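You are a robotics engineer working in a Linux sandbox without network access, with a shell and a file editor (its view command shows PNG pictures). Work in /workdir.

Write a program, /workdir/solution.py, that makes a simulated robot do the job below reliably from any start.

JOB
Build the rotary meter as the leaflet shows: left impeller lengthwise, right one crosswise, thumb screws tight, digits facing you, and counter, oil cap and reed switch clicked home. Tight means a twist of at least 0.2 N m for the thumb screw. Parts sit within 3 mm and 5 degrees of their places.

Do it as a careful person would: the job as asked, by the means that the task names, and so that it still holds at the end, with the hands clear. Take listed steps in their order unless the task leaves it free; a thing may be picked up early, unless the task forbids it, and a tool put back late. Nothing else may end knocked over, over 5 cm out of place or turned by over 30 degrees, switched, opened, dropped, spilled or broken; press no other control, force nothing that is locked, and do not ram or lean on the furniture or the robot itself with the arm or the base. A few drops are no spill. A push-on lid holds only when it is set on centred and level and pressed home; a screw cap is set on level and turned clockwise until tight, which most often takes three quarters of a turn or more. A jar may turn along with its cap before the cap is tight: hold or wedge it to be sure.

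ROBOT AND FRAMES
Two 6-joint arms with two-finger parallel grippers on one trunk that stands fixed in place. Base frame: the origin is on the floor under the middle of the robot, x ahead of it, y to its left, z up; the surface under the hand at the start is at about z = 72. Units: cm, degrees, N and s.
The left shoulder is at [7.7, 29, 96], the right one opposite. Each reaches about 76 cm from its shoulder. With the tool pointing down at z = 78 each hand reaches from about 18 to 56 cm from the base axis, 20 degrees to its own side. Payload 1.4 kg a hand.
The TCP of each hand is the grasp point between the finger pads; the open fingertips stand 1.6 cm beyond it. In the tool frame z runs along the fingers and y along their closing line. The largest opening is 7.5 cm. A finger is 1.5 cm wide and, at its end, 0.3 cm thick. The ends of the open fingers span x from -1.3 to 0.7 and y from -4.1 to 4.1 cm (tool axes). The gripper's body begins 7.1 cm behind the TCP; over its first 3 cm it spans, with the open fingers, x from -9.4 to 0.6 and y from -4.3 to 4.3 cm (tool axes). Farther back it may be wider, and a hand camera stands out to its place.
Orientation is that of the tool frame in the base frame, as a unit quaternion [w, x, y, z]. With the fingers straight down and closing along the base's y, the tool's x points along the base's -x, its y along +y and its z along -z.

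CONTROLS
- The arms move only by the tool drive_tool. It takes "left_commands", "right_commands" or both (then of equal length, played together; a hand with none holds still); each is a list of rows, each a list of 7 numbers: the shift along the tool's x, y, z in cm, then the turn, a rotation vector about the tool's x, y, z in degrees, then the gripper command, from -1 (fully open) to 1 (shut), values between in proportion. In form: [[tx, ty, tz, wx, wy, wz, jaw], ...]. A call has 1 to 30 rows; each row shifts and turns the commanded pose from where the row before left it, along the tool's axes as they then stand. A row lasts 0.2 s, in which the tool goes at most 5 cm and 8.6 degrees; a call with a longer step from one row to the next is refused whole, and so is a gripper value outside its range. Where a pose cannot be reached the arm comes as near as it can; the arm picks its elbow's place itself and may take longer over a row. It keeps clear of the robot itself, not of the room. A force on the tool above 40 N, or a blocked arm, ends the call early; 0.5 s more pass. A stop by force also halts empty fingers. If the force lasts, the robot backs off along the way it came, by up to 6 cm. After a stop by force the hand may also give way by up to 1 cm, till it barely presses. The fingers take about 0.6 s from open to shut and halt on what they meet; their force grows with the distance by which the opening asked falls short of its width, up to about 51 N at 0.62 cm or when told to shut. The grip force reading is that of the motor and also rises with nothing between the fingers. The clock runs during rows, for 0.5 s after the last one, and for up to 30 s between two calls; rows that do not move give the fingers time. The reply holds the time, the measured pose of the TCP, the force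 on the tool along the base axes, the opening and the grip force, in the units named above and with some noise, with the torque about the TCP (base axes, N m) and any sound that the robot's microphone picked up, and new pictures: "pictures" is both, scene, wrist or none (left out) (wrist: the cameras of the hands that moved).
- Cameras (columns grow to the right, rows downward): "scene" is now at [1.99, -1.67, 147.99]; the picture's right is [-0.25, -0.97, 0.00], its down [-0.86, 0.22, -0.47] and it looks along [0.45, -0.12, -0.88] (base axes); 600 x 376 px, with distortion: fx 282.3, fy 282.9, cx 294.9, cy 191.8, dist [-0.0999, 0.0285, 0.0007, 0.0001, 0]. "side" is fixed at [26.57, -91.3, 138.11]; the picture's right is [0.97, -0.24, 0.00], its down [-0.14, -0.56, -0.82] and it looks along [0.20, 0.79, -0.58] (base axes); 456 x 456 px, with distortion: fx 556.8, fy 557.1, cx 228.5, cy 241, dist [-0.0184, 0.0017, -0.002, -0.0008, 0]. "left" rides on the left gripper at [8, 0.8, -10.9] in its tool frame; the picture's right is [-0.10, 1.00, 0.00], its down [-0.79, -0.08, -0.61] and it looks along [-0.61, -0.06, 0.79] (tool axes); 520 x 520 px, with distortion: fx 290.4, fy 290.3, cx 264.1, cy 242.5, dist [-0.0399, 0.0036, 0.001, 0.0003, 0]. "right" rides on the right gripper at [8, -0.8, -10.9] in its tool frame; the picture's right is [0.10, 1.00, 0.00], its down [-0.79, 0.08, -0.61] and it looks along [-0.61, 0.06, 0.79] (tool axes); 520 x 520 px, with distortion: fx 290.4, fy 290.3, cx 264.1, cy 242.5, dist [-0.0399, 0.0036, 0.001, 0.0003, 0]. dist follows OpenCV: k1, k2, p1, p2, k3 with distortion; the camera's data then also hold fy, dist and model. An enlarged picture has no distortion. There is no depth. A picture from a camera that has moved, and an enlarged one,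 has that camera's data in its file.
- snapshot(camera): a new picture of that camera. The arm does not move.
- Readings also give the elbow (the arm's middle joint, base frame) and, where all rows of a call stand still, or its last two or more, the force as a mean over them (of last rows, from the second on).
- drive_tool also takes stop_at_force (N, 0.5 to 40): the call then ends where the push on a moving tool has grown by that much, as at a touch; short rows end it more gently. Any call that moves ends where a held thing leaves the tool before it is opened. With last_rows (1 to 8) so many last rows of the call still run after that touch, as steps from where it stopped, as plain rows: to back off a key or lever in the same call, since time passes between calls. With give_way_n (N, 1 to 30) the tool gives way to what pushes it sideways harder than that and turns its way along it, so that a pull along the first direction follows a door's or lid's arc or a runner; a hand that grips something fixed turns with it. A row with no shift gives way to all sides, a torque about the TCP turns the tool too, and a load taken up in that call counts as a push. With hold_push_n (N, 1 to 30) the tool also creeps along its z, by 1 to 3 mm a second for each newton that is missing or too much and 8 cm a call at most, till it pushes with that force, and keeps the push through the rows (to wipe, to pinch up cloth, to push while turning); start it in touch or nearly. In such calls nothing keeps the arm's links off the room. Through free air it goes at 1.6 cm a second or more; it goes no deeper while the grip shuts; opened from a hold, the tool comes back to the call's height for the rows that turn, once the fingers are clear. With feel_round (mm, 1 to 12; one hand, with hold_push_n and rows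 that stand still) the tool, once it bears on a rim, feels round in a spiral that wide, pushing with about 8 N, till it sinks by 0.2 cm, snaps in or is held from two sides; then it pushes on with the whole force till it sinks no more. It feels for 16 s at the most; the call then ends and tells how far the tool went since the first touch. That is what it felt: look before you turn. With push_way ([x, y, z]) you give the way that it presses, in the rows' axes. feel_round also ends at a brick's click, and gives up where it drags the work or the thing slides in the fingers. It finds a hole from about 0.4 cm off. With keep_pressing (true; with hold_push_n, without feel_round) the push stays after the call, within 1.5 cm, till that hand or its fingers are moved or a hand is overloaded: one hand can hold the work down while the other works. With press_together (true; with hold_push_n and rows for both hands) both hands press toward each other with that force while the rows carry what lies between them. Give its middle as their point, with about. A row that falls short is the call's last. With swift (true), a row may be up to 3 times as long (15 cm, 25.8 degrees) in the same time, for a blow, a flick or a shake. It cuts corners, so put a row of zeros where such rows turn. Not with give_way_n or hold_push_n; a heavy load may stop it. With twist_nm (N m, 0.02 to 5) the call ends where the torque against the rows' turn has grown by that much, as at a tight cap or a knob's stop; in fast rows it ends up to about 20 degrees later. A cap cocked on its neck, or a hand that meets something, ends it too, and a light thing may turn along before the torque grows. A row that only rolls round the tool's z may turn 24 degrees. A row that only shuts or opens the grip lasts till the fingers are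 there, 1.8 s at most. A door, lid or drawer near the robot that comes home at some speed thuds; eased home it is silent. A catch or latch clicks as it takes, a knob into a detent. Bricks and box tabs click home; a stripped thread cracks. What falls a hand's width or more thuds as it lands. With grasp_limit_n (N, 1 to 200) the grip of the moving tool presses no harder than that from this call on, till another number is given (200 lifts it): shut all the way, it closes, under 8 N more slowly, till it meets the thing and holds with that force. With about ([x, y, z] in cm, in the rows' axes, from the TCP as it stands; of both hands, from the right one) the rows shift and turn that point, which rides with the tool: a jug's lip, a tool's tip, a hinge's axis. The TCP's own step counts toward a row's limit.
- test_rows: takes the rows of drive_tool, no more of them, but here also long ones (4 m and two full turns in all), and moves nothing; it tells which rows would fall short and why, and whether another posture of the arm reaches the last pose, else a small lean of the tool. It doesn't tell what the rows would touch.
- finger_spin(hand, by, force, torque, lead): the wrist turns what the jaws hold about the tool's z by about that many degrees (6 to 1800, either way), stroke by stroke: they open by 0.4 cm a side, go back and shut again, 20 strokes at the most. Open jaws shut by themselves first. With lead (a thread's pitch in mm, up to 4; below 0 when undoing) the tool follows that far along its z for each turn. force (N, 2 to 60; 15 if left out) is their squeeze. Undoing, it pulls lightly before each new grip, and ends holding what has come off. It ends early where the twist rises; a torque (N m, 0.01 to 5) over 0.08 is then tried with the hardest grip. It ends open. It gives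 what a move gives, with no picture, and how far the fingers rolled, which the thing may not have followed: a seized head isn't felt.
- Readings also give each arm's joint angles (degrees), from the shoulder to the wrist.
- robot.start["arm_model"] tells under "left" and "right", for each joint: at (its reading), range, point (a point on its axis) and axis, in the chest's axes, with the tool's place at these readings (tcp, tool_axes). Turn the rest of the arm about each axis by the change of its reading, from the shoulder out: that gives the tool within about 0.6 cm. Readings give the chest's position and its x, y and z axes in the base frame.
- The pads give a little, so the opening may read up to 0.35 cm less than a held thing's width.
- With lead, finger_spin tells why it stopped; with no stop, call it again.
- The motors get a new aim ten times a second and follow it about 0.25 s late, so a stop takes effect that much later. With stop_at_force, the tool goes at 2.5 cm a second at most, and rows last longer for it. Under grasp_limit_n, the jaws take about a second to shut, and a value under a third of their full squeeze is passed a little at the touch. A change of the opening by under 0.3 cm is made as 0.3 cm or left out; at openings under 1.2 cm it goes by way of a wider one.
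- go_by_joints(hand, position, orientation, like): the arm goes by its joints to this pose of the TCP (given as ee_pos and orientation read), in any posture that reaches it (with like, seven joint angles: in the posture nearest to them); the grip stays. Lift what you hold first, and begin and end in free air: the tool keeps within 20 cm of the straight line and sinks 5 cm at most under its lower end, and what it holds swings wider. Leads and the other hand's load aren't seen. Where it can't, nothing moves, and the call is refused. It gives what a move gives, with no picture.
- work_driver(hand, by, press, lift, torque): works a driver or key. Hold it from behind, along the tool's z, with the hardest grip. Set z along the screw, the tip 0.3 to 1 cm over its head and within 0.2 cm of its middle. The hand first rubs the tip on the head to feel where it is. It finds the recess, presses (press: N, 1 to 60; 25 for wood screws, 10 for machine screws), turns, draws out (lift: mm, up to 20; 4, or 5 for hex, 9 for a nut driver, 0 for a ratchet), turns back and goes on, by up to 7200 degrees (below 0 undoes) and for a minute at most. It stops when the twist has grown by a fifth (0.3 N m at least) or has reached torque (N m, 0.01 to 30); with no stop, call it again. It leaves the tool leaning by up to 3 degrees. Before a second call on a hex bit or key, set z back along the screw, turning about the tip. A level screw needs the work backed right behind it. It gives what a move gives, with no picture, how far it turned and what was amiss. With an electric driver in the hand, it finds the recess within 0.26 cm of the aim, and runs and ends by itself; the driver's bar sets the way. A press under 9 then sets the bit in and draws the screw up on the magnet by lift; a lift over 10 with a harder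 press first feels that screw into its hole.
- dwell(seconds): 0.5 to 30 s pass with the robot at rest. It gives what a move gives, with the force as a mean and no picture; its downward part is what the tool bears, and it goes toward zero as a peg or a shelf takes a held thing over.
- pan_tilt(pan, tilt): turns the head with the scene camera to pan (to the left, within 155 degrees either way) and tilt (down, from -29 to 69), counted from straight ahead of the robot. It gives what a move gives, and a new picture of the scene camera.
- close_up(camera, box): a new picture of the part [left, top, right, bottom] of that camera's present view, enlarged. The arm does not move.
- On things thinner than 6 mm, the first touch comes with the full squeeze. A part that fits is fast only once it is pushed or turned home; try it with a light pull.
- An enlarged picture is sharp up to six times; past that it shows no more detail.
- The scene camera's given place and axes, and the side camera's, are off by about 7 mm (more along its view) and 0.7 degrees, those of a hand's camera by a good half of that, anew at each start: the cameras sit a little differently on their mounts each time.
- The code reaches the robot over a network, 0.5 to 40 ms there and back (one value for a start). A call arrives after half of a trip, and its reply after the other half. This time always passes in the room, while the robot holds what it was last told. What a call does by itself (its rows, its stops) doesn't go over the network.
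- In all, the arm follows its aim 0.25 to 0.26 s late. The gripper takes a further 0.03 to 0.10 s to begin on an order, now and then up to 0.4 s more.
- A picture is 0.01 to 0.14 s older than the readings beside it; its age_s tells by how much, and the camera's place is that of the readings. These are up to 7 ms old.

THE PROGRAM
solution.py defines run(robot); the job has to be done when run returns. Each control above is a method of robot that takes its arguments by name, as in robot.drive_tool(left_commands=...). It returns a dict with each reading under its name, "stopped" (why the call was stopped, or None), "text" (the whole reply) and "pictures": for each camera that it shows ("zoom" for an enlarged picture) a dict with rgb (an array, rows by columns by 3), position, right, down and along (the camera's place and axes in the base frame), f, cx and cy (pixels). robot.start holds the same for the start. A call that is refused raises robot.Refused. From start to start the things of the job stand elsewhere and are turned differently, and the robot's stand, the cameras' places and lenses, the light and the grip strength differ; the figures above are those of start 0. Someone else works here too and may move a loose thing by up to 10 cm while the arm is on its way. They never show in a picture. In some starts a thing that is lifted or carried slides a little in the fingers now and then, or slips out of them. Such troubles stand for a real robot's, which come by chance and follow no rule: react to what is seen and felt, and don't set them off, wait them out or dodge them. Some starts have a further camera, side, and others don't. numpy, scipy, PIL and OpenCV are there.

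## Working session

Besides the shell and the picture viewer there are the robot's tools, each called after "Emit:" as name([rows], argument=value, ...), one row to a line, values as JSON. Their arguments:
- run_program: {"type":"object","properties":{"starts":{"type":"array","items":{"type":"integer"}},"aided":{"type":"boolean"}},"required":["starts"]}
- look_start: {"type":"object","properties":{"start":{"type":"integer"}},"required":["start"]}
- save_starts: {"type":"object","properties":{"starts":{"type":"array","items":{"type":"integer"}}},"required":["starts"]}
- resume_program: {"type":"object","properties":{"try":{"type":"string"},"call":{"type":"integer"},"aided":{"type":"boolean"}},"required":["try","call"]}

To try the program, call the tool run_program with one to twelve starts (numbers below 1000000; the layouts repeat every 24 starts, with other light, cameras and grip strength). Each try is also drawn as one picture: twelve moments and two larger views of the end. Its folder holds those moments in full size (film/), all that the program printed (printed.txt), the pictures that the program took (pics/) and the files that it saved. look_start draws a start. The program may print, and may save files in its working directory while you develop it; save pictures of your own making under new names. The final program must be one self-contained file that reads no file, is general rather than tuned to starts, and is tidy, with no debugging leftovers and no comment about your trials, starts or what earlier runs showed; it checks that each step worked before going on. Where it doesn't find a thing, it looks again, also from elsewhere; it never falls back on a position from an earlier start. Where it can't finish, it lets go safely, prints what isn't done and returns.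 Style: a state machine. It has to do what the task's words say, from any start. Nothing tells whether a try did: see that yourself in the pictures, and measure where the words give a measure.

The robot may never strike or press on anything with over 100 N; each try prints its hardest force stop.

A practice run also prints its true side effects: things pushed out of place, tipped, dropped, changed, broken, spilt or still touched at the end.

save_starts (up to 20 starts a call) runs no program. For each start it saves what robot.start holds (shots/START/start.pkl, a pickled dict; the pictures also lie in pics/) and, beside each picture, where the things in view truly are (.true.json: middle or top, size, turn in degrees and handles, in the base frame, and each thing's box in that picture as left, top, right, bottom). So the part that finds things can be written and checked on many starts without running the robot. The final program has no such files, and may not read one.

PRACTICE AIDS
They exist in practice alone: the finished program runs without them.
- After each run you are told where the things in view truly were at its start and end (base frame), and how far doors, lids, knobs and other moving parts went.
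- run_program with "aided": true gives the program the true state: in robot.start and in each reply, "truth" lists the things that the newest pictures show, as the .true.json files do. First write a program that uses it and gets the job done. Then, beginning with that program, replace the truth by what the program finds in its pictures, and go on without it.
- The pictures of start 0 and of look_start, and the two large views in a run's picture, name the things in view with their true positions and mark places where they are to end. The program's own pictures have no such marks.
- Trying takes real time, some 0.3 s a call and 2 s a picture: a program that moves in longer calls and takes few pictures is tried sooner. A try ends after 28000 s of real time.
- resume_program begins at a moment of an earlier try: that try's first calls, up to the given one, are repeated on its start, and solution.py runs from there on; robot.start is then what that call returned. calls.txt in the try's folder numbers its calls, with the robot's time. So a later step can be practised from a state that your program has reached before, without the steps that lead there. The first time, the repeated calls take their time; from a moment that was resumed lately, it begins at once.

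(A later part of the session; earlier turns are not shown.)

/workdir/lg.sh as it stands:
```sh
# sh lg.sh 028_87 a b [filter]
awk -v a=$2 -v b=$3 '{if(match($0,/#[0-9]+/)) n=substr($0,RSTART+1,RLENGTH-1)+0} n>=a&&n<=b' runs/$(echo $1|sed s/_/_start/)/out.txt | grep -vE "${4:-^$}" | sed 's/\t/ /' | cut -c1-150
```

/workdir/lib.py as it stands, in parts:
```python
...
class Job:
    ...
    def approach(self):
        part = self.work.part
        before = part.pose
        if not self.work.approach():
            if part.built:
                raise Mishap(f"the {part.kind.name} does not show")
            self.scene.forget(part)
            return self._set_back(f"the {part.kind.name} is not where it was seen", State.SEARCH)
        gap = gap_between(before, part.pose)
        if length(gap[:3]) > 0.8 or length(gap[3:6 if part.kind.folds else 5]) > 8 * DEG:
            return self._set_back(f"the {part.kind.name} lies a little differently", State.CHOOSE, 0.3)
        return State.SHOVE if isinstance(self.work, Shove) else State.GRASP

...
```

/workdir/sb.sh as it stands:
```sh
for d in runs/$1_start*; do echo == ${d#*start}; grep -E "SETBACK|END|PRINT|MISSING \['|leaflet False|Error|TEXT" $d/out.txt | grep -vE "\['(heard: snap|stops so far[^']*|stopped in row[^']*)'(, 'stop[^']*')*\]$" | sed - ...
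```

Emit:
run_program(starts=[100,101,102,103,107,109,111,112,113,114,118,119], aided=true)

```text
start 100: the program ran to its end; ended at 1830 s after 838 calls; force stops 0; side effects: rm magnet on the floor; picture: runs/031_start100/film.png
truly, at the start (base frame, cm): impeller middle [60.5, 5.0, 77.6], turned -65.0 degrees; dowel pin middle [46.5, 6.0, 74.2], turned -90.0 degrees; ball bearing middle [32.6, -11.8, 72.6], turned 92.0 degrees; timing gear middle [41.2, -23.9, 72.7], turned 60.0 degrees; impeller middle [61.8, -12.2, 76.7], turned 76.0 degrees; dowel pin middle [46.5, 0.5, 74.2], turned -90.0 degrees; ball bearing middle [35.2, -19.8, 72.6], turned -167.0 degrees; timing gear middle [50.9, -32.6, 72.7], turned 127.0 degrees; head plate middle [62.3, -28.1, 72.7], turned -108.0 degrees; magnet coupling middle [40.2, -13.2, 72.6], turned 121.0 degrees; gear cover middle [56.1, -44.6, 74.4], turned -81.0 degrees; thumb screw middle [53.1, 4.8, 76.6], turned -90.0 degrees; thumb screw middle [52.6, -9.3, 72.8], turned 95.0 degrees; oil cap middle [39.0, -35.6, 72.9], turned -68.0 degrees; counter middle [44.8, -39.1, 73.8], turned 172.0 degrees; reed switch middle [44.3, -13.3, 74.0], turned -175.0 degrees
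truly, at the end (base frame, cm): impeller middle [51.5, -22.1, 77.7], turned 0.0 degrees; dowel pin middle [53.3, -25.1, 78.5], turned -101.0 degrees; ball bearing middle [15.9, -15.3, 5.2], turned 51.0 degrees; timing gear middle [51.5, -18.9, 80.4], turned 54.0 degrees; impeller middle [51.5, -18.9, 77.7], turned 90.0 degrees; dowel pin middle [53.3, -15.9, 78.5], turned -91.0 degrees; ball bearing middle [51.5, -18.9, 79.1], turned -126.0 degrees; timing gear middle [51.5, -22.1, 80.0], turned 104.0 degrees; head plate middle [51.5, -20.4, 78.6], turned -90.0 degrees; magnet coupling middle [-16.1, 149.2, 1.1], turned 99.0 degrees; gear cover middle [51.5, -20.4, 81.7], turned -89.0 degrees; thumb screw middle [51.1, -15.2, 81.7], turned -121.0 degrees; thumb screw middle [51.1, -25.8, 81.1], turned 56.0 degrees; oil cap middle [52.8, -22.9, 84.2], turned 82.0 degrees; counter middle [51.5, -18.8, 85.1], turned -90.0 degrees; reed switch middle [52.1, -18.8, 87.7], turned 38.0 degrees

start 101: the program ran to its end; ended at 1277 s after 660 calls; force stops 0; side effects: none; picture: runs/031_start101/film.png
truly, at the start (base frame, cm): impeller middle [55.5, 20.0, 77.6], turned -65.0 degrees; dowel pin middle [41.5, 21.0, 74.2], turned -90.0 degrees; ball bearing middle [28.5, 6.1, 72.6], turned 143.0 degrees; timing gear middle [26.8, -1.6, 72.7], turned 135.0 degrees; impeller middle [49.8, 5.2, 76.7], turned -62.0 degrees; dowel pin middle [41.5, 15.5, 74.2], turned -90.0 degrees; ball bearing middle [38.9, 2.1, 72.6], turned -33.0 degrees; timing gear middle [33.7, 0.4, 72.7], turned 57.0 degrees; head plate middle [65.6, -33.2, 72.7], turned -178.0 degrees; magnet coupling middle [48.7, -17.8, 72.6], turned 103.0 degrees; gear cover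 middle [40.9, -27.6, 74.4], turned -129.0 degrees; thumb screw middle [48.1, 19.8, 76.6], turned -90.0 degrees; thumb screw middle [48.1, 10.8, 76.6], turned -90.0 degrees; oil cap middle [35.0, -15.3, 72.9], turned -88.0 degrees; counter middle [28.5, -21.5, 73.8], turned -77.0 degrees; reed switch middle [44.3, 4.1, 74.0], turned 83.0 degrees
truly, at the end (base frame, cm): impeller middle [46.5, -7.1, 77.7], turned 0.0 degrees; dowel pin middle [48.3, -10.1, 78.5], turned -169.0 degrees; ball bearing middle [46.5, -3.9, 79.1], turned 71.0 degrees; timing gear middle [46.5, -3.9, 80.4], turned -155.0 degrees; impeller middle [46.5, -3.9, 77.7], turned -91.0 degrees; dowel pin middle [48.3, -0.9, 78.5], turned -149.0 degrees; ball bearing middle [46.5, -7.1, 79.1], turned -93.0 degrees; timing gear middle [46.5, -7.1, 80.4], turned 144.0 degrees; head plate middle [46.5, -5.6, 78.6], turned -90.0 degrees; magnet coupling middle [46.5, -3.9, 81.7], turned 62.0 degrees; gear cover middle [46.4, -5.5, 81.7], turned -90.0 degrees; thumb screw middle [46.1, -0.2, 81.7], turned -61.0 degrees; thumb screw middle [46.1, -10.8, 81.1], turned -110.0 degrees; oil cap middle [47.7, -8.0, 84.2], turned -125.0 degrees; counter middle [3.7, -18.4, 6.6], turned -112.0 degrees; reed switch middle [44.3, 4.1, 74.0], turned 83.0 degrees

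start 102: the program ran to its end; ended at 1615 s after 977 calls; force stops 0; side effects: none; picture: runs/031_start102/film.png
truly, at the start (base frame, cm): impeller middle [50.5, 15.0, 77.6], turned -65.0 degrees; dowel pin middle [36.5, 16.0, 74.2], turned -90.0 degrees; ball bearing middle [29.3, -9.1, 72.6], turned 19.0 degrees; timing gear middle [53.5, -17.3, 72.7], turned -22.0 degrees; impeller middle [50.5, 6.0, 77.6], turned -125.0 degrees; dowel pin middle [36.5, 10.5, 74.2], turned -90.0 degrees; ball bearing middle [23.0, -11.6, 72.6], turned -69.0 degrees; timing gear middle [30.7, 4.0, 72.7], turned 96.0 degrees; head plate middle [48.5, -32.6, 72.7], turned 95.0 degrees; magnet coupling middle [22.6, 1.4, 72.6], turned -122.0 degrees; gear cover middle [39.3, -30.9, 74.4], turned -90.0 degrees; thumb screw middle [43.1, 14.8, 76.6], turned -90.0 degrees; thumb screw middle [54.8, -3.1, 72.8], turned -54.0 degrees; oil cap middle [24.1, -18.9, 72.9], turned 56.0 degrees; counter middle [24.7, -37.3, 73.8], turned -13.0 degrees; reed switch middle [36.3, -4.9, 74.1], turned -148.0 degrees
truly, at the end (base frame, cm): impeller middle [41.5, -8.9, 77.7], turned -90.0 degrees; dowel pin middle [43.3, -15.1, 78.5], turned -57.0 degrees; ball bearing middle [41.5, -8.9, 79.2], turned -43.0 degrees; timing gear middle [41.5, -8.9, 80.4], turned 126.0 degrees; impeller middle [41.5, -12.1, 77.7], turned 180.0 degrees; dowel pin middle [43.3, -5.9, 78.5], turned -146.0 degrees; ball bearing middle [41.4, -12.1, 79.2], turned 180.0 degrees; timing gear middle [33.2, -0.4, 72.7], turned -135.0 degrees; head plate middle [41.5, -10.5, 78.6], turned -90.0 degrees; magnet coupling middle [41.5, -8.9, 81.7], turned -41.0 degrees; gear cover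 middle [41.4, -10.5, 81.7], turned -90.0 degrees; thumb screw middle [41.1, -5.2, 81.7], turned -72.0 degrees; thumb screw middle [41.1, -15.8, 81.7], turned 94.0 degrees; oil cap middle [42.7, -13.0, 84.2], turned -33.0 degrees; counter middle [41.4, -8.9, 85.1], turned -90.0 degrees; reed switch middle [42.0, -8.9, 87.7], turned 141.0 degrees

start 103: the program ran to its end; ended at 1616 s after 795 calls; force stops 0; side effects: none; picture: runs/031_start103/film.png
truly, at the start (base frame, cm): impeller middle [55.5, 15.0, 77.6], turned -65.0 degrees; dowel pin middle [41.5, 16.0, 74.2], turned -90.0 degrees; ball bearing middle [35.3, -12.9, 72.6], turned 168.0 degrees; timing gear middle [36.1, -26.2, 72.7], turned 77.0 degrees; impeller middle [54.2, 0.4, 76.7], turned 45.0 degrees; dowel pin middle [41.5, 10.5, 74.2], turned -90.0 degrees; ball bearing middle [27.5, -16.0, 72.6], turned -105.0 degrees; timing gear middle [32.7, 10.7, 72.7], turned 142.0 degrees; head plate middle [53.4, -23.7, 72.8], turned 88.0 degrees; magnet coupling middle [40.3, -11.6, 72.7], turned 2.0 degrees; gear cover middle [44.9, -36.3, 74.4], turned -87.0 degrees; thumb screw middle [48.1, 14.8, 76.6], turned -90.0 degrees; thumb screw middle [48.1, 5.8, 76.6], turned -90.0 degrees; oil cap middle [30.2, -21.4, 72.9], turned 69.0 degrees; counter middle [33.5, -35.9, 73.8], turned -138.0 degrees; reed switch middle [32.6, -5.5, 74.0], turned 91.0 degrees
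truly, at the end (base frame, cm): impeller middle [46.5, -8.9, 77.7], turned -93.0 degrees; dowel pin middle [48.3, -15.1, 78.5], turned -106.0 degrees; ball bearing middle [46.5, -12.2, 79.1], turned -54.0 degrees; timing gear middle [46.5, -8.9, 80.4], turned -132.0 degrees; impeller middle [46.5, -12.1, 77.7], turned -1.0 degrees; dowel pin middle [48.3, -5.9, 78.5], turned -157.0 degrees; ball bearing middle [46.5, -8.9, 79.1], turned -61.0 degrees; timing gear middle [46.5, -12.2, 80.4], turned 15.0 degrees; head plate middle [46.5, -10.5, 78.6], turned -89.0 degrees; magnet coupling middle [46.5, -8.9, 81.7], turned -51.0 degrees; gear cover middle [46.5, -10.6, 81.7], turned -89.0 degrees; thumb screw middle [46.1, -15.8, 81.1], turned -163.0 degrees; thumb screw middle [46.1, -5.2, 81.7], turned -56.0 degrees; oil cap middle [47.8, -13.0, 84.2], turned -16.0 degrees; counter middle [31.0, -45.8, 74.0], turned 128.0 degrees; reed switch middle [-0.9, -17.2, 5.3], turned 86.0 degrees

start 107: the program ran to its end; ended at 1355 s after 804 calls; force stops 0; side effects: none; picture: runs/031_start107/film.png
truly, at the start (base frame, cm): impeller middle [55.5, 5.0, 77.6], turned -65.0 degrees; dowel pin middle [41.5, 6.0, 74.2], turned -90.0 degrees; ball bearing middle [33.0, -5.0, 72.6], turned 155.0 degrees; timing gear middle [54.6, -21.9, 72.7], turned 55.0 degrees; impeller middle [55.3, -8.9, 76.7], turned 10.0 degrees; dowel pin middle [41.5, 0.5, 74.2], turned -90.0 degrees; ball bearing middle [33.4, -13.9, 72.6], turned 55.0 degrees; timing gear middle [31.8, -21.6, 72.7], turned 98.0 degrees; head plate middle [48.1, -47.7, 72.7], turned -52.0 degrees; magnet coupling middle [59.8, -14.0, 72.6], turned -119.0 degrees; gear cover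 middle [42.1, -34.7, 74.4], turned -10.0 degrees; thumb screw middle [48.1, 4.8, 76.6], turned -90.0 degrees; thumb screw middle [34.7, -15.4, 72.8], turned 69.0 degrees; oil cap middle [29.1, -33.9, 72.9], turned 149.0 degrees; counter middle [32.2, -49.4, 73.8], turned -112.0 degrees; reed switch middle [40.5, -19.5, 74.0], turned -118.0 degrees
truly, at the end (base frame, cm): impeller middle [46.5, -22.1, 77.7], turned 1.0 degrees; dowel pin middle [48.3, -25.1, 78.5], turned -101.0 degrees; ball bearing middle [46.5, -18.9, 79.1], turned 59.0 degrees; timing gear middle [46.5, -22.1, 80.4], turned 123.0 degrees; impeller middle [46.5, -18.9, 77.7], turned 88.0 degrees; dowel pin middle [48.3, -15.9, 78.5], turned 108.0 degrees; ball bearing middle [46.5, -22.1, 79.2], turned -136.0 degrees; timing gear middle [46.5, -18.9, 80.4], turned 130.0 degrees; head plate middle [46.5, -20.5, 78.6], turned -90.0 degrees; magnet coupling middle [46.5, -18.9, 81.7], turned 179.0 degrees; gear cover middle [46.5, -20.5, 81.7], turned -90.0 degrees; thumb screw middle [46.1, -15.2, 81.7], turned -110.0 degrees; thumb screw middle [46.1, -25.8, 81.7], turned 39.0 degrees; oil cap middle [47.8, -23.0, 84.2], turned 179.0 degrees; counter middle [46.5, -18.9, 85.1], turned -90.0 degrees; reed switch middle [47.1, -18.9, 87.7], turned 171.0 degrees

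start 109: the program ran to its end; ended at 1878 s after 1134 calls; force stops 0; side effects: none; picture: runs/031_start109/film.png
truly, at the start (base frame, cm): impeller middle [60.4, 8.9, 76.7], turned -132.0 degrees; dowel pin middle [41.5, 11.0, 74.2], turned -90.0 degrees; ball bearing middle [29.5, 1.9, 72.6], turned -79.0 degrees; timing gear middle [55.9, -9.5, 72.7], turned -50.0 degrees; impeller middle [55.5, 1.0, 77.6], turned -125.0 degrees; dowel pin middle [41.5, 5.5, 74.2], turned -90.0 degrees; ball bearing middle [33.7, -22.7, 72.6], turned 160.0 degrees; timing gear middle [32.3, -41.4, 72.7], turned 100.0 degrees; head plate middle [45.1, -29.9, 72.7], turned -18.0 degrees; magnet coupling middle [36.0, 7.5, 72.6], turned -180.0 degrees; gear cover middle [36.4, -9.0, 74.5], turned -42.0 degrees; thumb screw middle [50.1, 15.2, 72.8], turned 108.0 degrees; thumb screw middle [48.1, 0.8, 76.6], turned -90.0 degrees; oil cap middle [31.2, -31.7, 72.9], turned -13.0 degrees; counter middle [42.7, -40.8, 73.8], turned -74.0 degrees; reed switch middle [41.5, 0.0, 74.4], turned -90.0 degrees
truly, at the end (base frame, cm): impeller middle [46.5, -17.1, 77.7], turned 180.0 degrees; dowel pin middle [48.3, -20.1, 78.5], turned -70.0 degrees; ball bearing middle [46.5, -17.1, 79.2], turned 171.0 degrees; timing gear middle [46.5, -17.1, 80.4], turned 53.0 degrees; impeller middle [46.5, -13.9, 77.7], turned -90.0 degrees; dowel pin middle [48.3, -10.9, 78.5], turned -131.0 degrees; ball bearing middle [46.5, -13.9, 79.2], turned 111.0 degrees; timing gear middle [46.5, -13.9, 80.4], turned -90.0 degrees; head plate middle [46.5, -15.5, 78.6], turned -90.0 degrees; magnet coupling middle [46.4, -13.9, 81.7], turned 101.0 degrees; gear cover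 middle [46.6, -15.5, 81.7], turned -90.0 degrees; thumb screw middle [46.1, -20.8, 81.7], turned 101.0 degrees; thumb screw middle [46.1, -10.2, 81.7], turned -102.0 degrees; oil cap middle [47.9, -18.0, 84.2], turned 92.0 degrees; counter middle [33.0, -15.4, 73.8], turned -89.0 degrees; reed switch middle [36.3, -32.0, 72.8], turned 134.0 degrees

start 111: the program ran to its end; ended at 2368 s after 1284 calls; force stops 0; side effects: none; picture: runs/031_start111/film.png
truly, at the start (base frame, cm): impeller middle [50.5, 20.0, 77.6], turned -65.0 degrees; dowel pin middle [36.5, 21.0, 74.2], turned -90.0 degrees; ball bearing middle [23.8, -0.4, 72.6], turned -72.0 degrees; timing gear middle [38.5, -16.5, 72.7], turned -142.0 degrees; impeller middle [50.5, 11.0, 77.6], turned -125.0 degrees; dowel pin middle [36.5, 15.5, 74.2], turned -90.0 degrees; ball bearing middle [54.3, -15.2, 72.6], turned 41.0 degrees; timing gear middle [57.5, -3.2, 72.7], turned 75.0 degrees; head plate middle [51.5, -21.7, 72.7], turned 4.0 degrees; magnet coupling middle [22.5, -20.3, 72.6], turned -30.0 degrees; gear cover middle [49.6, -33.4, 74.4], turned -21.0 degrees; thumb screw middle [44.5, 25.0, 73.7], turned -162.0 degrees; thumb screw middle [44.6, 6.5, 73.8], turned -16.0 degrees; oil cap middle [28.2, -1.4, 72.9], turned 83.0 degrees; counter middle [36.5, -23.5, 73.8], turned -37.0 degrees; reed switch middle [40.3, 3.9, 72.7], turned 4.0 degrees
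truly, at the end (base frame, cm): impeller middle [41.5, -3.9, 77.7], turned -89.0 degrees; dowel pin middle [43.3, -10.1, 78.5], turned -78.0 degrees; ball bearing middle [41.5, -3.9, 79.2], turned -36.0 degrees; timing gear middle [41.5, -3.9, 80.4], turned -166.0 degrees; impeller middle [41.5, -7.1, 77.7], turned 180.0 degrees; dowel pin middle [43.3, -0.9, 78.5], turned -56.0 degrees; ball bearing middle [41.5, -7.1, 79.2], turned 66.0 degrees; timing gear middle [41.5, -7.1, 80.4], turned 96.0 degrees; head plate middle [41.5, -5.6, 78.6], turned -90.0 degrees; magnet coupling middle [5.3, -15.5, 5.2], turned 112.0 degrees; gear cover middle [41.5, -5.6, 81.7], turned -90.0 degrees; thumb screw middle [41.1, -0.2, 81.7], turned 30.0 degrees; thumb screw middle [41.1, -10.8, 81.7], turned 151.0 degrees; oil cap middle [35.0, 0.8, 72.9], turned 171.0 degrees; counter middle [41.5, -4.0, 85.1], turned -90.0 degrees; reed switch middle [42.1, -4.0, 87.7], turned -81.0 degrees

start 112: the program ran to its end; ended at 1869 s after 1067 calls; force stops 0; side effects: none; picture: runs/031_start112/film.png
truly, at the start (base frame, cm): impeller middle [50.5, 15.0, 77.6], turned -65.0 degrees; dowel pin middle [36.5, 16.0, 74.2], turned -90.0 degrees; ball bearing middle [30.0, 6.2, 72.6], turned -90.0 degrees; timing gear middle [30.8, -16.8, 72.7], turned 48.0 degrees; impeller middle [50.6, -2.3, 76.7], turned -74.0 degrees; dowel pin middle [36.5, 10.5, 74.2], turned -90.0 degrees; ball bearing middle [27.6, -10.9, 72.6], turned -118.0 degrees; timing gear middle [56.3, -10.4, 72.7], turned 121.0 degrees; head plate middle [55.3, -32.9, 72.7], turned -82.0 degrees; magnet coupling middle [23.5, 15.5, 72.6], turned 149.0 degrees; gear cover middle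 [40.5, -23.9, 74.5], turned 102.0 degrees; thumb screw middle [43.1, 14.8, 76.6], turned -90.0 degrees; thumb screw middle [44.7, 0.2, 72.8], turned 98.0 degrees; oil cap middle [30.7, -34.6, 72.9], turned 156.0 degrees; counter middle [39.4, -38.8, 73.8], turned 81.0 degrees; reed switch middle [33.1, -0.1, 74.0], turned -38.0 degrees
truly, at the end (base frame, cm): impeller middle [41.5, -12.1, 77.7], turned 0.0 degrees; dowel pin middle [43.3, -15.1, 78.5], turned -102.0 degrees; ball bearing middle [41.5, -8.9, 79.2], turned 142.0 degrees; timing gear middle [41.5, -12.1, 80.4], turned 180.0 degrees; impeller middle [41.5, -8.9, 77.7], turned -90.0 degrees; dowel pin middle [43.3, -5.9, 78.5], turned -103.0 degrees; ball bearing middle [41.5, -12.1, 79.2], turned 120.0 degrees; timing gear middle [41.5, -8.9, 80.4], turned 131.0 degrees; head plate middle [41.5, -10.4, 78.6], turned -90.0 degrees; magnet coupling middle [41.4, -8.9, 81.7], turned -41.0 degrees; gear cover middle [41.5, -10.5, 81.7], turned -90.0 degrees; thumb screw middle [41.1, -5.2, 81.7], turned -80.0 degrees; thumb screw middle [41.1, -15.8, 81.7], turned -169.0 degrees; oil cap middle [27.6, -36.4, 72.9], turned 179.0 degrees; counter middle [29.7, -34.5, 74.0], turned 134.0 degrees; reed switch middle [41.5, -8.6, 86.1], turned 176.0 degrees

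start 113: the program ran to its end; ended at 1166 s after 669 calls; force stops 0; side effects: none; picture: runs/031_start113/film.png
truly, at the start (base frame, cm): impeller middle [51.9, 12.1, 73.1], turned 78.0 degrees; dowel pin middle [41.5, 6.0, 74.2], turned -90.0 degrees; ball bearing middle [37.6, -18.4, 72.6], turned 76.0 degrees; timing gear middle [28.5, -16.3, 72.7], turned 48.0 degrees; impeller middle [51.8, -9.8, 76.7], turned -45.0 degrees; dowel pin middle [41.5, 0.5, 74.2], turned -90.0 degrees; ball bearing middle [53.7, -16.8, 72.6], turned -70.0 degrees; timing gear middle [59.3, -16.2, 72.7], turned -79.0 degrees; head plate middle [56.6, -29.7, 72.7], turned -116.0 degrees; magnet coupling middle [33.0, -26.5, 72.6], turned 2.0 degrees; gear cover middle [39.3, -44.3, 74.4], turned 98.0 degrees; thumb screw middle [48.1, 4.8, 76.6], turned -90.0 degrees; thumb screw middle [48.1, -4.2, 76.6], turned -90.0 degrees; oil cap middle [38.4, -33.5, 72.9], turned -15.0 degrees; counter middle [30.0, -41.6, 73.8], turned 172.0 degrees; reed switch middle [41.6, -14.3, 74.1], turned -1.0 degrees
truly, at the end (base frame, cm): impeller middle [46.5, -22.1, 77.7], turned 0.0 degrees; dowel pin middle [48.3, -25.1, 78.5], turned -102.0 degrees; ball bearing middle [46.5, -18.9, 79.2], turned 27.0 degrees; timing gear middle [46.5, -18.9, 80.4], turned -95.0 degrees; impeller middle [46.5, -18.9, 77.7], turned -92.0 degrees; dowel pin middle [48.3, -15.9, 78.5], turned -112.0 degrees; ball bearing middle [46.5, -22.0, 79.2], turned -90.0 degrees; timing gear middle [46.5, -22.0, 80.4], turned -70.0 degrees; head plate middle [46.5, -20.4, 78.6], turned -90.0 degrees; magnet coupling middle [46.5, -18.9, 81.7], turned -72.0 degrees; gear cover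 middle [46.4, -20.4, 81.7], turned -90.0 degrees; thumb screw middle [46.1, -25.8, 81.7], turned -121.0 degrees; thumb screw middle [46.1, -15.2, 81.7], turned -81.0 degrees; oil cap middle [47.7, -22.9, 84.2], turned -108.0 degrees; counter middle [46.4, -18.8, 85.1], turned -90.0 degrees; reed switch middle [47.0, -18.8, 87.7], turned 75.0 degrees

start 114: the program ran to its end; ended at 1325 s after 738 calls; force stops 0; side effects: none; picture: runs/031_start114/film.png
truly, at the start (base frame, cm): impeller middle [55.0, 15.9, 76.7], turned -96.0 degrees; dowel pin middle [41.5, 11.0, 74.2], turned -90.0 degrees; ball bearing middle [58.3, -8.5, 72.6], turned -80.0 degrees; timing gear middle [34.3, -1.6, 72.7], turned 150.0 degrees; impeller middle [55.5, 1.0, 77.6], turned -125.0 degrees; dowel pin middle [41.5, 5.5, 74.2], turned -90.0 degrees; ball bearing middle [40.1, -16.6, 72.6], turned 155.0 degrees; timing gear middle [50.2, -26.3, 72.7], turned -138.0 degrees; head plate middle [60.3, -43.1, 72.7], turned -83.0 degrees; magnet coupling middle [30.6, 8.7, 72.6], turned 120.0 degrees; gear cover middle [34.4, -23.4, 74.5], turned -7.0 degrees; thumb screw middle [48.1, 9.8, 76.6], turned -90.0 degrees; thumb screw middle [48.1, 0.8, 76.6], turned -90.0 degrees; oil cap middle [36.8, -36.5, 72.9], turned -92.0 degrees; counter middle [31.5, -45.0, 73.8], turned -16.0 degrees; reed switch middle [45.2, -5.8, 74.0], turned 7.0 degrees
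truly, at the end (base frame, cm): impeller middle [46.5, -17.1, 77.7], turned 179.0 degrees; dowel pin middle [48.3, -20.1, 78.5], turned -79.0 degrees; ball bearing middle [46.5, -13.9, 79.2], turned -90.0 degrees; timing gear middle [46.4, -14.0, 80.4], turned 167.0 degrees; impeller middle [46.5, -14.0, 77.7], turned -90.0 degrees; dowel pin middle [48.3, -10.9, 78.5], turned -92.0 degrees; ball bearing middle [46.5, -17.1, 79.2], turned -175.0 degrees; timing gear middle [46.5, -17.1, 80.4], turned -137.0 degrees; head plate middle [46.5, -15.5, 78.6], turned -90.0 degrees; magnet coupling middle [46.5, -14.0, 81.7], turned 111.0 degrees; gear cover middle [46.5, -15.5, 81.7], turned -90.0 degrees; thumb screw middle [46.1, -10.2, 81.7], turned -80.0 degrees; thumb screw middle [51.5, 9.1, 77.7], turned 47.0 degrees; oil cap middle [47.8, -18.0, 84.2], turned -134.0 degrees; counter middle [46.5, -13.9, 85.1], turned -90.0 degrees; reed switch middle [47.1, -13.9, 87.7], turned -6.0 degrees

start 118: the program ran to its end; ended at 1650 s after 867 calls; force stops 0; side effects: none; picture: runs/031_start118/film.png
truly, at the start (base frame, cm): impeller middle [55.5, 15.0, 77.6], turned -65.0 degrees; dowel pin middle [41.5, 16.0, 74.2], turned -90.0 degrees; ball bearing middle [34.4, 14.5, 72.6], turned 26.0 degrees; timing gear middle [36.8, -20.0, 72.7], turned 65.0 degrees; impeller middle [49.9, -0.5, 76.7], turned -174.0 degrees; dowel pin middle [41.5, 10.5, 74.2], turned -90.0 degrees; ball bearing middle [34.5, -7.9, 72.6], turned -102.0 degrees; timing gear middle [61.3, -25.8, 72.7], turned 151.0 degrees; head plate middle [58.1, -10.7, 72.8], turned 45.0 degrees; magnet coupling middle [34.6, 1.4, 72.6], turned 70.0 degrees; gear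 cover middle [40.8, -32.0, 74.4], turned 46.0 degrees; thumb screw middle [48.1, 14.8, 76.6], turned -90.0 degrees; thumb screw middle [48.1, 5.8, 76.6], turned -90.0 degrees; oil cap middle [29.1, -11.6, 72.9], turned -178.0 degrees; counter middle [29.7, -35.2, 73.8], turned -1.0 degrees; reed switch middle [42.6, -3.3, 74.1], turned 7.0 degrees
truly, at the end (base frame, cm): impeller middle [46.5, -12.1, 77.7], turned -7.0 degrees; dowel pin middle [48.3, -15.1, 78.5], turned -101.0 degrees; ball bearing middle [46.5, -8.9, 79.1], turned -31.0 degrees; timing gear middle [46.5, -8.9, 80.4], turned -124.0 degrees; impeller middle [46.5, -8.9, 77.7], turned 85.0 degrees; dowel pin middle [48.3, -5.9, 78.5], turned -101.0 degrees; ball bearing middle [46.5, -12.1, 79.1], turned -54.0 degrees; timing gear middle [46.5, -12.1, 80.4], turned -146.0 degrees; head plate middle [46.5, -10.6, 78.6], turned -90.0 degrees; magnet coupling middle [46.5, -8.9, 81.7], turned 17.0 degrees; gear cover middle [46.4, -10.6, 81.7], turned -90.0 degrees; thumb screw middle [46.1, -15.8, 81.1], turned -143.0 degrees; thumb screw middle [46.1, -5.2, 81.7], turned -89.0 degrees; oil cap middle [47.8, -13.1, 84.2], turned 169.0 degrees; counter middle [46.4, -9.0, 85.1], turned -90.0 degrees; reed switch middle [47.0, -9.0, 87.7], turned 22.0 degrees

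start 119: the program ran to its end; ended at 3945 s after 1859 calls; force stops 1, the hardest at 40 N; side effects: rm reed is still touched; picture: runs/031_start119/film.png
truly, at the start (base frame, cm): impeller middle [60.1, 23.4, 73.1], turned 44.0 degrees; dowel pin middle [36.5, 26.0, 74.2], turned -90.0 degrees; ball bearing middle [29.6, 1.8, 72.6], turned -77.0 degrees; timing gear middle [57.7, -0.1, 72.7], turned -69.0 degrees; impeller middle [56.2, 7.3, 76.7], turned -1.0 degrees; dowel pin middle [36.5, 20.5, 74.2], turned -90.0 degrees; ball bearing middle [23.4, -0.6, 72.6], turned 57.0 degrees; timing gear middle [39.9, -26.1, 72.7], turned 72.0 degrees; head plate middle [52.3, -15.0, 72.7], turned -2.0 degrees; magnet coupling middle [57.1, 18.2, 72.6], turned -125.0 degrees; gear cover middle [35.4, -12.6, 74.4], turned 176.0 degrees; thumb screw middle [43.1, 24.8, 76.6], turned -90.0 degrees; thumb screw middle [43.1, 15.8, 76.6], turned -90.0 degrees; oil cap middle [21.1, -17.5, 72.9], turned -112.0 degrees; counter middle [29.7, -24.2, 73.8], turned -106.0 degrees; reed switch middle [32.6, 16.5, 74.0], turned 43.0 degrees
truly, at the end (base frame, cm): impeller middle [74.3, 23.6, 73.1], turned 167.0 degrees; dowel pin middle [37.8, 24.7, 75.4], turned -93.0 degrees; ball bearing middle [41.1, -2.4, 74.3], turned -28.0 degrees; timing gear middle [41.6, -2.9, 75.7], turned -10.0 degrees; impeller middle [40.8, 1.1, 77.8], turned -95.0 degrees; dowel pin middle [43.1, 0.9, 74.1], turned -2.0 degrees; ball bearing middle [43.1, -1.9, 74.8], turned 90.0 degrees; timing gear middle [41.1, -3.1, 77.0], turned 105.0 degrees; head plate middle [52.7, -16.7, 72.7], turned 24.0 degrees; magnet coupling middle [40.6, 1.1, 78.5], turned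 -70.0 degrees; gear cover middle [37.4, 2.4, 80.0], turned -49.0 degrees; thumb screw middle [57.2, 11.4, 72.8], turned 79.0 degrees; thumb screw middle [41.1, -5.8, 81.7], turned -96.0 degrees; oil cap middle [42.2, -4.9, 78.8], turned -67.0 degrees; counter middle [42.9, -23.7, 73.8], turned -12.0 degrees; reed switch middle [11.5, -7.4, 14.7], turned 151.0 degrees
```

```bash
cd /workdir; sh sb.sh 031 | grep -v "taken anew\|bearing does not sit\|^MISSING" | sed 's/TRUE.*//; s/ t[0-9]* / /; s/the //; s/is not where it was seen/NWS/' | cut -c1-90 | awk '/^==/{printf "\n%s",$0;next}{printf " | %s",$0}' | cut -c1-1500
```

```text
== 100 | #167 head plate had to be turned round first | #186 TEST DROP head plate 0  | 	TEXT #248 ['heard: thud'] | #248 TEST DROP ball bearing 60  | #293 ball bearing NWS | #320 ball bearing NWS | #328 ball bearing NWS | #336 ball bearing NWS | #344 ball bearing NWS | PRINT skipped right ball bearing | #359 TEST DROP timing gear 0  | 	TEXT #436 ['heard: thud'] | #436 TEST DROP magnet coupling 0  | 	TEXT #437 ['heard: thud'] | #454 magnet coupling NWS | #502 a magnet coupling is not to be seen | PRINT skipped magnet coupling | #712 TEST DROP counter 50  | END #838 cpu 858
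== 101 | 	TEXT #42 ['heard: thud'] | #42 TEST DROP impeller 0  | #296 TEST DROP timing gear 0  | 	TEXT #575 ['heard: thud'] | #575 TEST DROP counter 50  | #588 no hand gets at counter | PRINT skipped counter | 	TEXT #604 ['heard: thud'] | #604 TEST DROP oil cap 0  | #650 no hand gets at reed switch | #660 no hand gets at reed switch | PRINT skipped reed switch | END #660 cpu 337
== 102 | #205 TEST DROP head plate 0  | #345 TEST DROP timing gear 0  | #484 timing gear sticks 0.6 cm above its place | #499 timing gear sticks 0.6 cm above its place | #559 timing gear sticks 0.7 cm above its place | #587 timing gear sticks 0.7 cm above its place | #629 timing gear sticks 0.8 cm above its place | PRINT skipped right timing gear | #683 TEST DROP gear cover 0  | #866 TEST DROP counter 50  | END #977 cpu 501
== 103 | #220 TEST DROP ball bearing 60  | #337 timing gear NWS | #425 TEST DROP gear cover 0  | #496 TEST DROP thumb screw 0  | #661 TEST DROP counter 50  | #673 no hand gets at counter | PRINT skipped counter | #689 TEST DROP oil cap 0  | #754 reed switch does not sit right | 	TEXT #786 ['heard: thud'] | #790 reed switch is not where it was let go | #794 no hand gets at reed switch | PRINT skipped reed switch | END #795 cpu 371
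== 107 | #214 TEST DROP ball bearing 60  | #394 TEST DROP magnet coupling 0  | #571 TEST DROP counter 50  | #626 TEST DROP oil cap 0  | #725 TEST DROP reed switch 0  | END #804 cpu 357
== 109 | #42 TEST DROP impeller 0  | #383 TEST DROP magnet coupling 0  | #549 TEST DROP counter 50  | #681 counter does not go in | #784 counter does not go in | #889 counter does not go in | PRINT skipped counter | #909 TEST DROP oil cap 0  | #980 reed switch is not where it was let go | #1046 reed switch is not where it was let go | #1095 reed switch does not sit right | 	TEXT #1128 ['heard: thud'] | #1132 reed switch is not where it was let go | PRINT skipped reed switch | END #1134 cpu 433
== 111 | #228 ball bearing NWS | 	TEXT #375 ['heard: thud'] | #375 TEST DROP magnet coupling 60  | #411 magnet coupling NWS | #422 magnet coupling NWS | #450 magnet coupling NWS | #486 fingers missed the magnet coupling | PRINT skipped magnet coupling | #679 TEST DROP counter 50  | #754 TEST DROP oil cap 0  | #883 oil cap does not go in | #964 oil cap does not go in | #1056 oil cap does not go in | #1157 oil cap does not go in | PRINT skipped oil cap | 	TEXT #1182 ['heard: thud'] | #1182 TEST DROP reed switch 0  | #1220 fingers do not get down to the reed switch | END #1284 cpu 643
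== 112 | #278 TEST DROP timing gear 0  | #359 TEST DROP magnet coupling 60  | #408 TEST DROP gear cover 0  | #421 gear cover NWS | #573 TEST DROP counter 50  | #687 counter does not go in | #771 counter does not go in | #865 counter does not go in | #939 counter does not go in | PRINT skipped counter | #945 no hand gets at oil cap | #955 no hand gets at oil cap | PRINT skipped oil cap | #967 TEST DROP reed switch 0  | 	TEXT #1003 ['heard: thud'] | #1007 reed switch does not sit right | #1011 reed switch NWS | #1065 reed switch does not sit right | PRINT skipped reed switch | END #1067 cpu 480
== 113 | #267 TEST DROP timing gear 0  | #462 TEST DROP counter 50  | #537 TEST DROP oil cap 0  | 	TEXT #624 ['heard: thud'] | #624 TEST DROP reed switch 0  | END #669 cpu 291
== 114 | #183 head plate lies a little differently | #198 TEST DROP head plate 0  | #213 head plate lies a little differently | #264 TEST DROP ball bearing 0  | #291 fingers do not get down to the ball bearing | #518 TEST DROP thumb screw 0  | #569 thumb screw is no longer where it was | #574 thumb screw NWS | #584 thumb screw NWS | #595 thumb screw lies a little differently | #598 thumb screw NWS | #618 thumb screw lies a little differently | PRINT skipped right thumb screw | #636 TEST DROP counter 50  | END #738 cpu 441
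== 118 | #256 TEST DROP ball bearing 60  | #347 fingers do not get down to the ball bearing | #470 TEST DROP magnet coupling 0  | #527 TEST DROP gear cover 0  | #616 TEST DROP thumb screw 0  | #763 TEST DROP counter 50  | END #867 cpu 361
== 119 | #66 impeller NWS | #85 left arm was stopped: r7: the held thing left the tool | #102 impeller NWS | #108 impeller NWS | #132 impeller NWS | PRINT skipped right impeller | #150 TEST DROP dowel pin 0  | #197 no hand gets at dowel pin | #210 no hand gets at dowel pin | PRINT skipped right dowel pin | #219 head plate had to be turned round first | #233 head plate had to be turned round first | #247 head plate had to be turned round first | #263 head plate had to be turned round first | #277 head plate had to be turned round first | #291 head plate had to be turned round first | #305 head plate had to be turned round first | #319 head plate had to be turned round first | #335 head plate had to be turned round first | PRINT skipped head plate | #336 no hand gets at ball bearing | 	TEXT #360 ["left hand out of reach, approached as far as arm can: row 15 (row 15: the arm | #360 left arm was stopped: out of reach | PRINT skipped left ball bearing | #396 ball bearing NWS | #427 ball bearing is not where it was let go | #434 ball bearing NWS | #457 fingers missed the ball bearing | PRINT skipped right ball bearing | #470 TEST DROP timing gear 0  | #541 timing gear is not where it was let go | #547 timing gear lies a little differently | #577 timing gear is not where it was let go | #598 timing gear NWS | #652 a timing gear is not to be seen | PRINT skipped right timing gear | #682 magnet coupling is not where it was let go | #688 magnet coupling NWS | #695 magnet coupling NWS |
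```

```bash
cd /workdir; ls -la --time-style=full-iso runs/031_start*/out.txt | awk '{print $7,$9}' | cut -c1-8,19-; sh lg.sh 031_119 20 135 'trim|body' | cut -c1-190 | head -70
```

```text
14:11:42 runs/031_start100/out.txt
13:40:49 runs/031_start101/out.txt
14:00:56 runs/031_start102/out.txt
13:48:28 runs/031_start103/out.txt
13:46:05 runs/031_start107/out.txt
14:09:46 runs/031_start109/out.txt
14:37:31 runs/031_start111/out.txt
14:11:35 runs/031_start112/out.txt
13:37:52 runs/031_start113/out.txt
13:39:58 runs/031_start114/out.txt
13:54:30 runs/031_start118/out.txt
15:06:22 runs/031_start119/out.txt
 #21 l fingers m0.84 n224 s0.8 [-0. -0. 0.01 -0.11 -0.02 -0.1 ] 
 #25 r fingers m0.83 n224 s2.2 [0.53 0.08 -0.75 -0.27 -0.05 0.03] 
 #28 r fingers m0.84 n224 s0.6 [-0. 0.01 -0.01 0.01 -0.08 -0.06] 
ARM left [-0.14 0.45 -0.08 0.25 -0.04 0.06] [-0.02 -0.01 -0.05] [41.48 -0.59 72. ] 0.00
ARM right [-0.1 0.2 0.2 0.11 0.6 1.21] [-0. 0.01 -0.03] [41.48 -0.59 72. ] 0.00
CHOOSE #29 t72
FOUND impeller 8.7 TRUE [-23.9 18.6 1.1] foot 0.0 yaw 134 tilt 90 belief [-24.4 18.45 0.9 ] yaw 134 tilt 91
PLAN impeller -> left impeller left c0.5 w0.78 pinch [0. 0. 7.] rel25 [-26. 59. 59. 40. 11. -24.] [-36. 41. 90. 34. -20. 52.]
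 cpu 13
APPROACH #32 t85
 #35 l impeller m0.79 n364 s0.5 [0.11 0.1 -0.06 0.14 -0.07 -0.44] 
GRASP #35 t101
 #37 l impeller m0.79 n347 s0.4 [0. -0.03 -0.02 0.03 -0.01 0.04] 
 #40 l impeller m0.78 n347 s1.4 [0.04 0.07 -0.01 0.15 -0.03 0.02] 
LIFT #42 t111
 #44 l impeller m0.81 n280 s0.6 [-0.02 0.08 0.01 0.67 -0.24 -0.15] 
 in hand [0.01 -0. -0.18 -0.01 -0.21 -0.06] w 0.71 TRUE [-8.3 13.8 6. ] foot 1.2 yaw 89 tilt 2 belief [-8.32 13.8 5.86] yaw 90 tilt 2
CARRY #44 t113
 #46 l impeller m0.73 n282 s0.7 [0.01 0.02 0.03 -0.2 -0.04 -0.37] 
INSERT #47 t119
 #49 l impeller m0.74 n282 s0.4 [-0. 0.03 0.02 0. 0.02 -0.05] 
 #53 l impeller m0.77 n194 s0.9 [-0. 0.04 0.02 -0.03 0.01 0.14] 
 = left impeller [-0.06 -0.11 0.08 0.21 0.93 -0.11] TRUE [-1.6 0.1 5.7] foot 0.9 yaw 0 tilt 1 belief [-1.47 0.02 5.64] yaw -0 tilt 1
PRESS #58 t132
 = left impeller [-0.03 -0.09 0.05 0.19 0.93 -0.05] TRUE [-1.6 0.1 5.7] foot 0.9 yaw 0 tilt 1 belief [-1.49 0.05 5.61] yaw -0 tilt 1
RELEASE #59 t134
CHECK #61 t138
 #63 l impeller m0.73 n111 s0.5 [-0.01 0.03 0.05 -0.34 0.45 0.24] 
 = left impeller [-0.01 0.01 0.03 -0.34 0.44 0.24] TRUE [-1.6 0. 5.7] foot 0.9 yaw 0 tilt 0 belief [-1.64 0.03 5.59] yaw 0 tilt 1
CHOOSE #63 t138
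PLAN impeller -> mat left c10.3 w0.78 pinch [0. 0. 7.] rel125 [-4. 64. 66. 24. -23. 37.] [-45. 24. 153. -31. -9. 13.]
APPROACH #63 t138
 #66 l impeller m0.21 n285 s5.3 [2.26 0.33 0.2 1.57 -2.7 0.61] REJ
SETBACK #66 t150 the impeller is not where it was seen
SEARCH #66 t150
FOUND impeller 7.1 TRUE [-26.5 23.4 1.1] foot 0.0 yaw 134 tilt 90 belief [-26.7 23.15 0.96] yaw 133 tilt 90
 cpu 23
CHOOSE #71 t154
PLAN impeller -> mat left c13.1 w0.78 pinch [0. 0. 7.6] rel130 [-2. 69. 59. 18. -23. 40.] [-51. 27. 158. -46. 1. 14.]
APPROACH #71 t154
 #74 l impeller m0.77 n260 s1.4 [0.16 -0.2 -0.09 2.47 -2.1 0.51] 
GRASP #74 t189
 square x1 [-0.29 -0.17 -0.02]
 #77 l impeller m0.76 n274 s0.7 [0.02 -0.04 0.01 0.13 -0.06 0.04] 
 #79 l impeller m0.79 n259 s0.5 [0.01 0.11 0.01 0.11 -0.08 -0.9 ] WIDE(0.79) 
 #81 l impeller m0.79 n260 s0.7 [0.02 0.02 0.01 0.07 -0.05 0.06] 
LIFT #82 t201
 #84 l impeller m0.86 n216 s0.1 [-0.01 -0.01 0.01 0.06 -0.04 0.12] 
 in hand [0.07 -0. 0.2 -0.09 -0.18 0.31] w 0.68 TRUE [-26.5 23.4 3.4] foot 2.3 yaw 133 tilt 90 belief [-26.67 23.34 3.2 ] yaw 133 tilt 90
CARRY #84 t203
 TEXT #85 t206 ['stopped in row 7 (left hand): the held thing left the tool; the commanded pose is now the measured one']
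SETBACK #85 t206 the left arm was stopped: stopped in row 7 (left hand): the held thing left the tool; the commanded pose is now the measured one
RECOVER #85 t206
SURVEY #85 t206
FOUND gear cover 10.8 TRUE [12.1 -6.1 2.4] foot 0.0 yaw -94 tilt 0 belief [12.06 -6.04 2.39] yaw -94 tilt 0
FOUND head plate 7.2 TRUE [14.5 10.8 0.7] foot 0.0 yaw 88 tilt 0 belief [14.45 10.66 0.74] yaw 88 tilt 1
FOUND counter 10.1 TRUE [23.7 -11.8 1.8] foot 0.0 yaw -16 tilt 0 belief [23.74 -11.77 1.78] yaw -16 tilt 0
FOUND timing gear 7.0 TRUE [25.6 -1.6 0.7] foot 0.0 yaw 162 tilt 0 belief [25.55 -1.64 0.71] yaw 6 tilt 0
FOUND timing gear 6.1 TRUE [-0.4 16.2 0.7] foot 0.0 yaw 21 tilt 0 belief [-0.43 16.06 0.7 ] yaw 0 tilt 0
FOUND magnet coupling 5.0 TRUE [-18.7 15.6 0.6] foot 0.0 yaw -35 tilt 0 belief [-18.67 15.47 0.59] yaw -1 tilt 0
FOUND ball bearing 6.0 TRUE [-2.3 -11.9 0.6] foot 0.0 yaw 13 tilt 0 belief [-2.27 -11.87 0.56] yaw 1 tilt 0
FOUND ball bearing 5.5 TRUE [0.1 -18.1 0.6] foot 0.0 yaw 147 tilt 0 belief [0.07 -18.14 0.56] yaw -1 tilt 0
FOUND oil cap 6.0 TRUE [17. -20.4 0.9] foot 0.0 yaw -22 tilt 0 belief [17.04 -20.36 0.83] yaw 0 tilt 0
FOUND reed switch 5.3 TRUE [-17. -8.9 2. ] foot 0.0 yaw 133 tilt 0 belief [-17.01 -8.88 1.95] yaw -0 tilt 0
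FOUND thumb screw 7.0 TRUE [-25.3 1.6 4.6] foot 0.3 yaw 0 tilt 3 belief [-25.4 1.78 4.53] yaw 1 tilt 4
FOUND thumb screw 7.1 TRUE [-16.3 1.6 4.6] foot 0.3 yaw 0 tilt 3 belief [-16.38 1.83 4.54] yaw -0 tilt 4
FOUND dowel pin 4.2 TRUE [-26.5 -5. 2.2] foot 0.4 yaw 0 tilt 0 belief [-26.5 -4.94 2.2 ] yaw -0 tilt 2
FOUND dowel pin 3.9 TRUE [-21. -5. 2.2] foot 0.4 yaw 0 tilt 0 belief [-21.05 -5. 2.2 ] yaw 0 tilt 2
MISSING ['impeller'] leaflet True
 cpu 63
```

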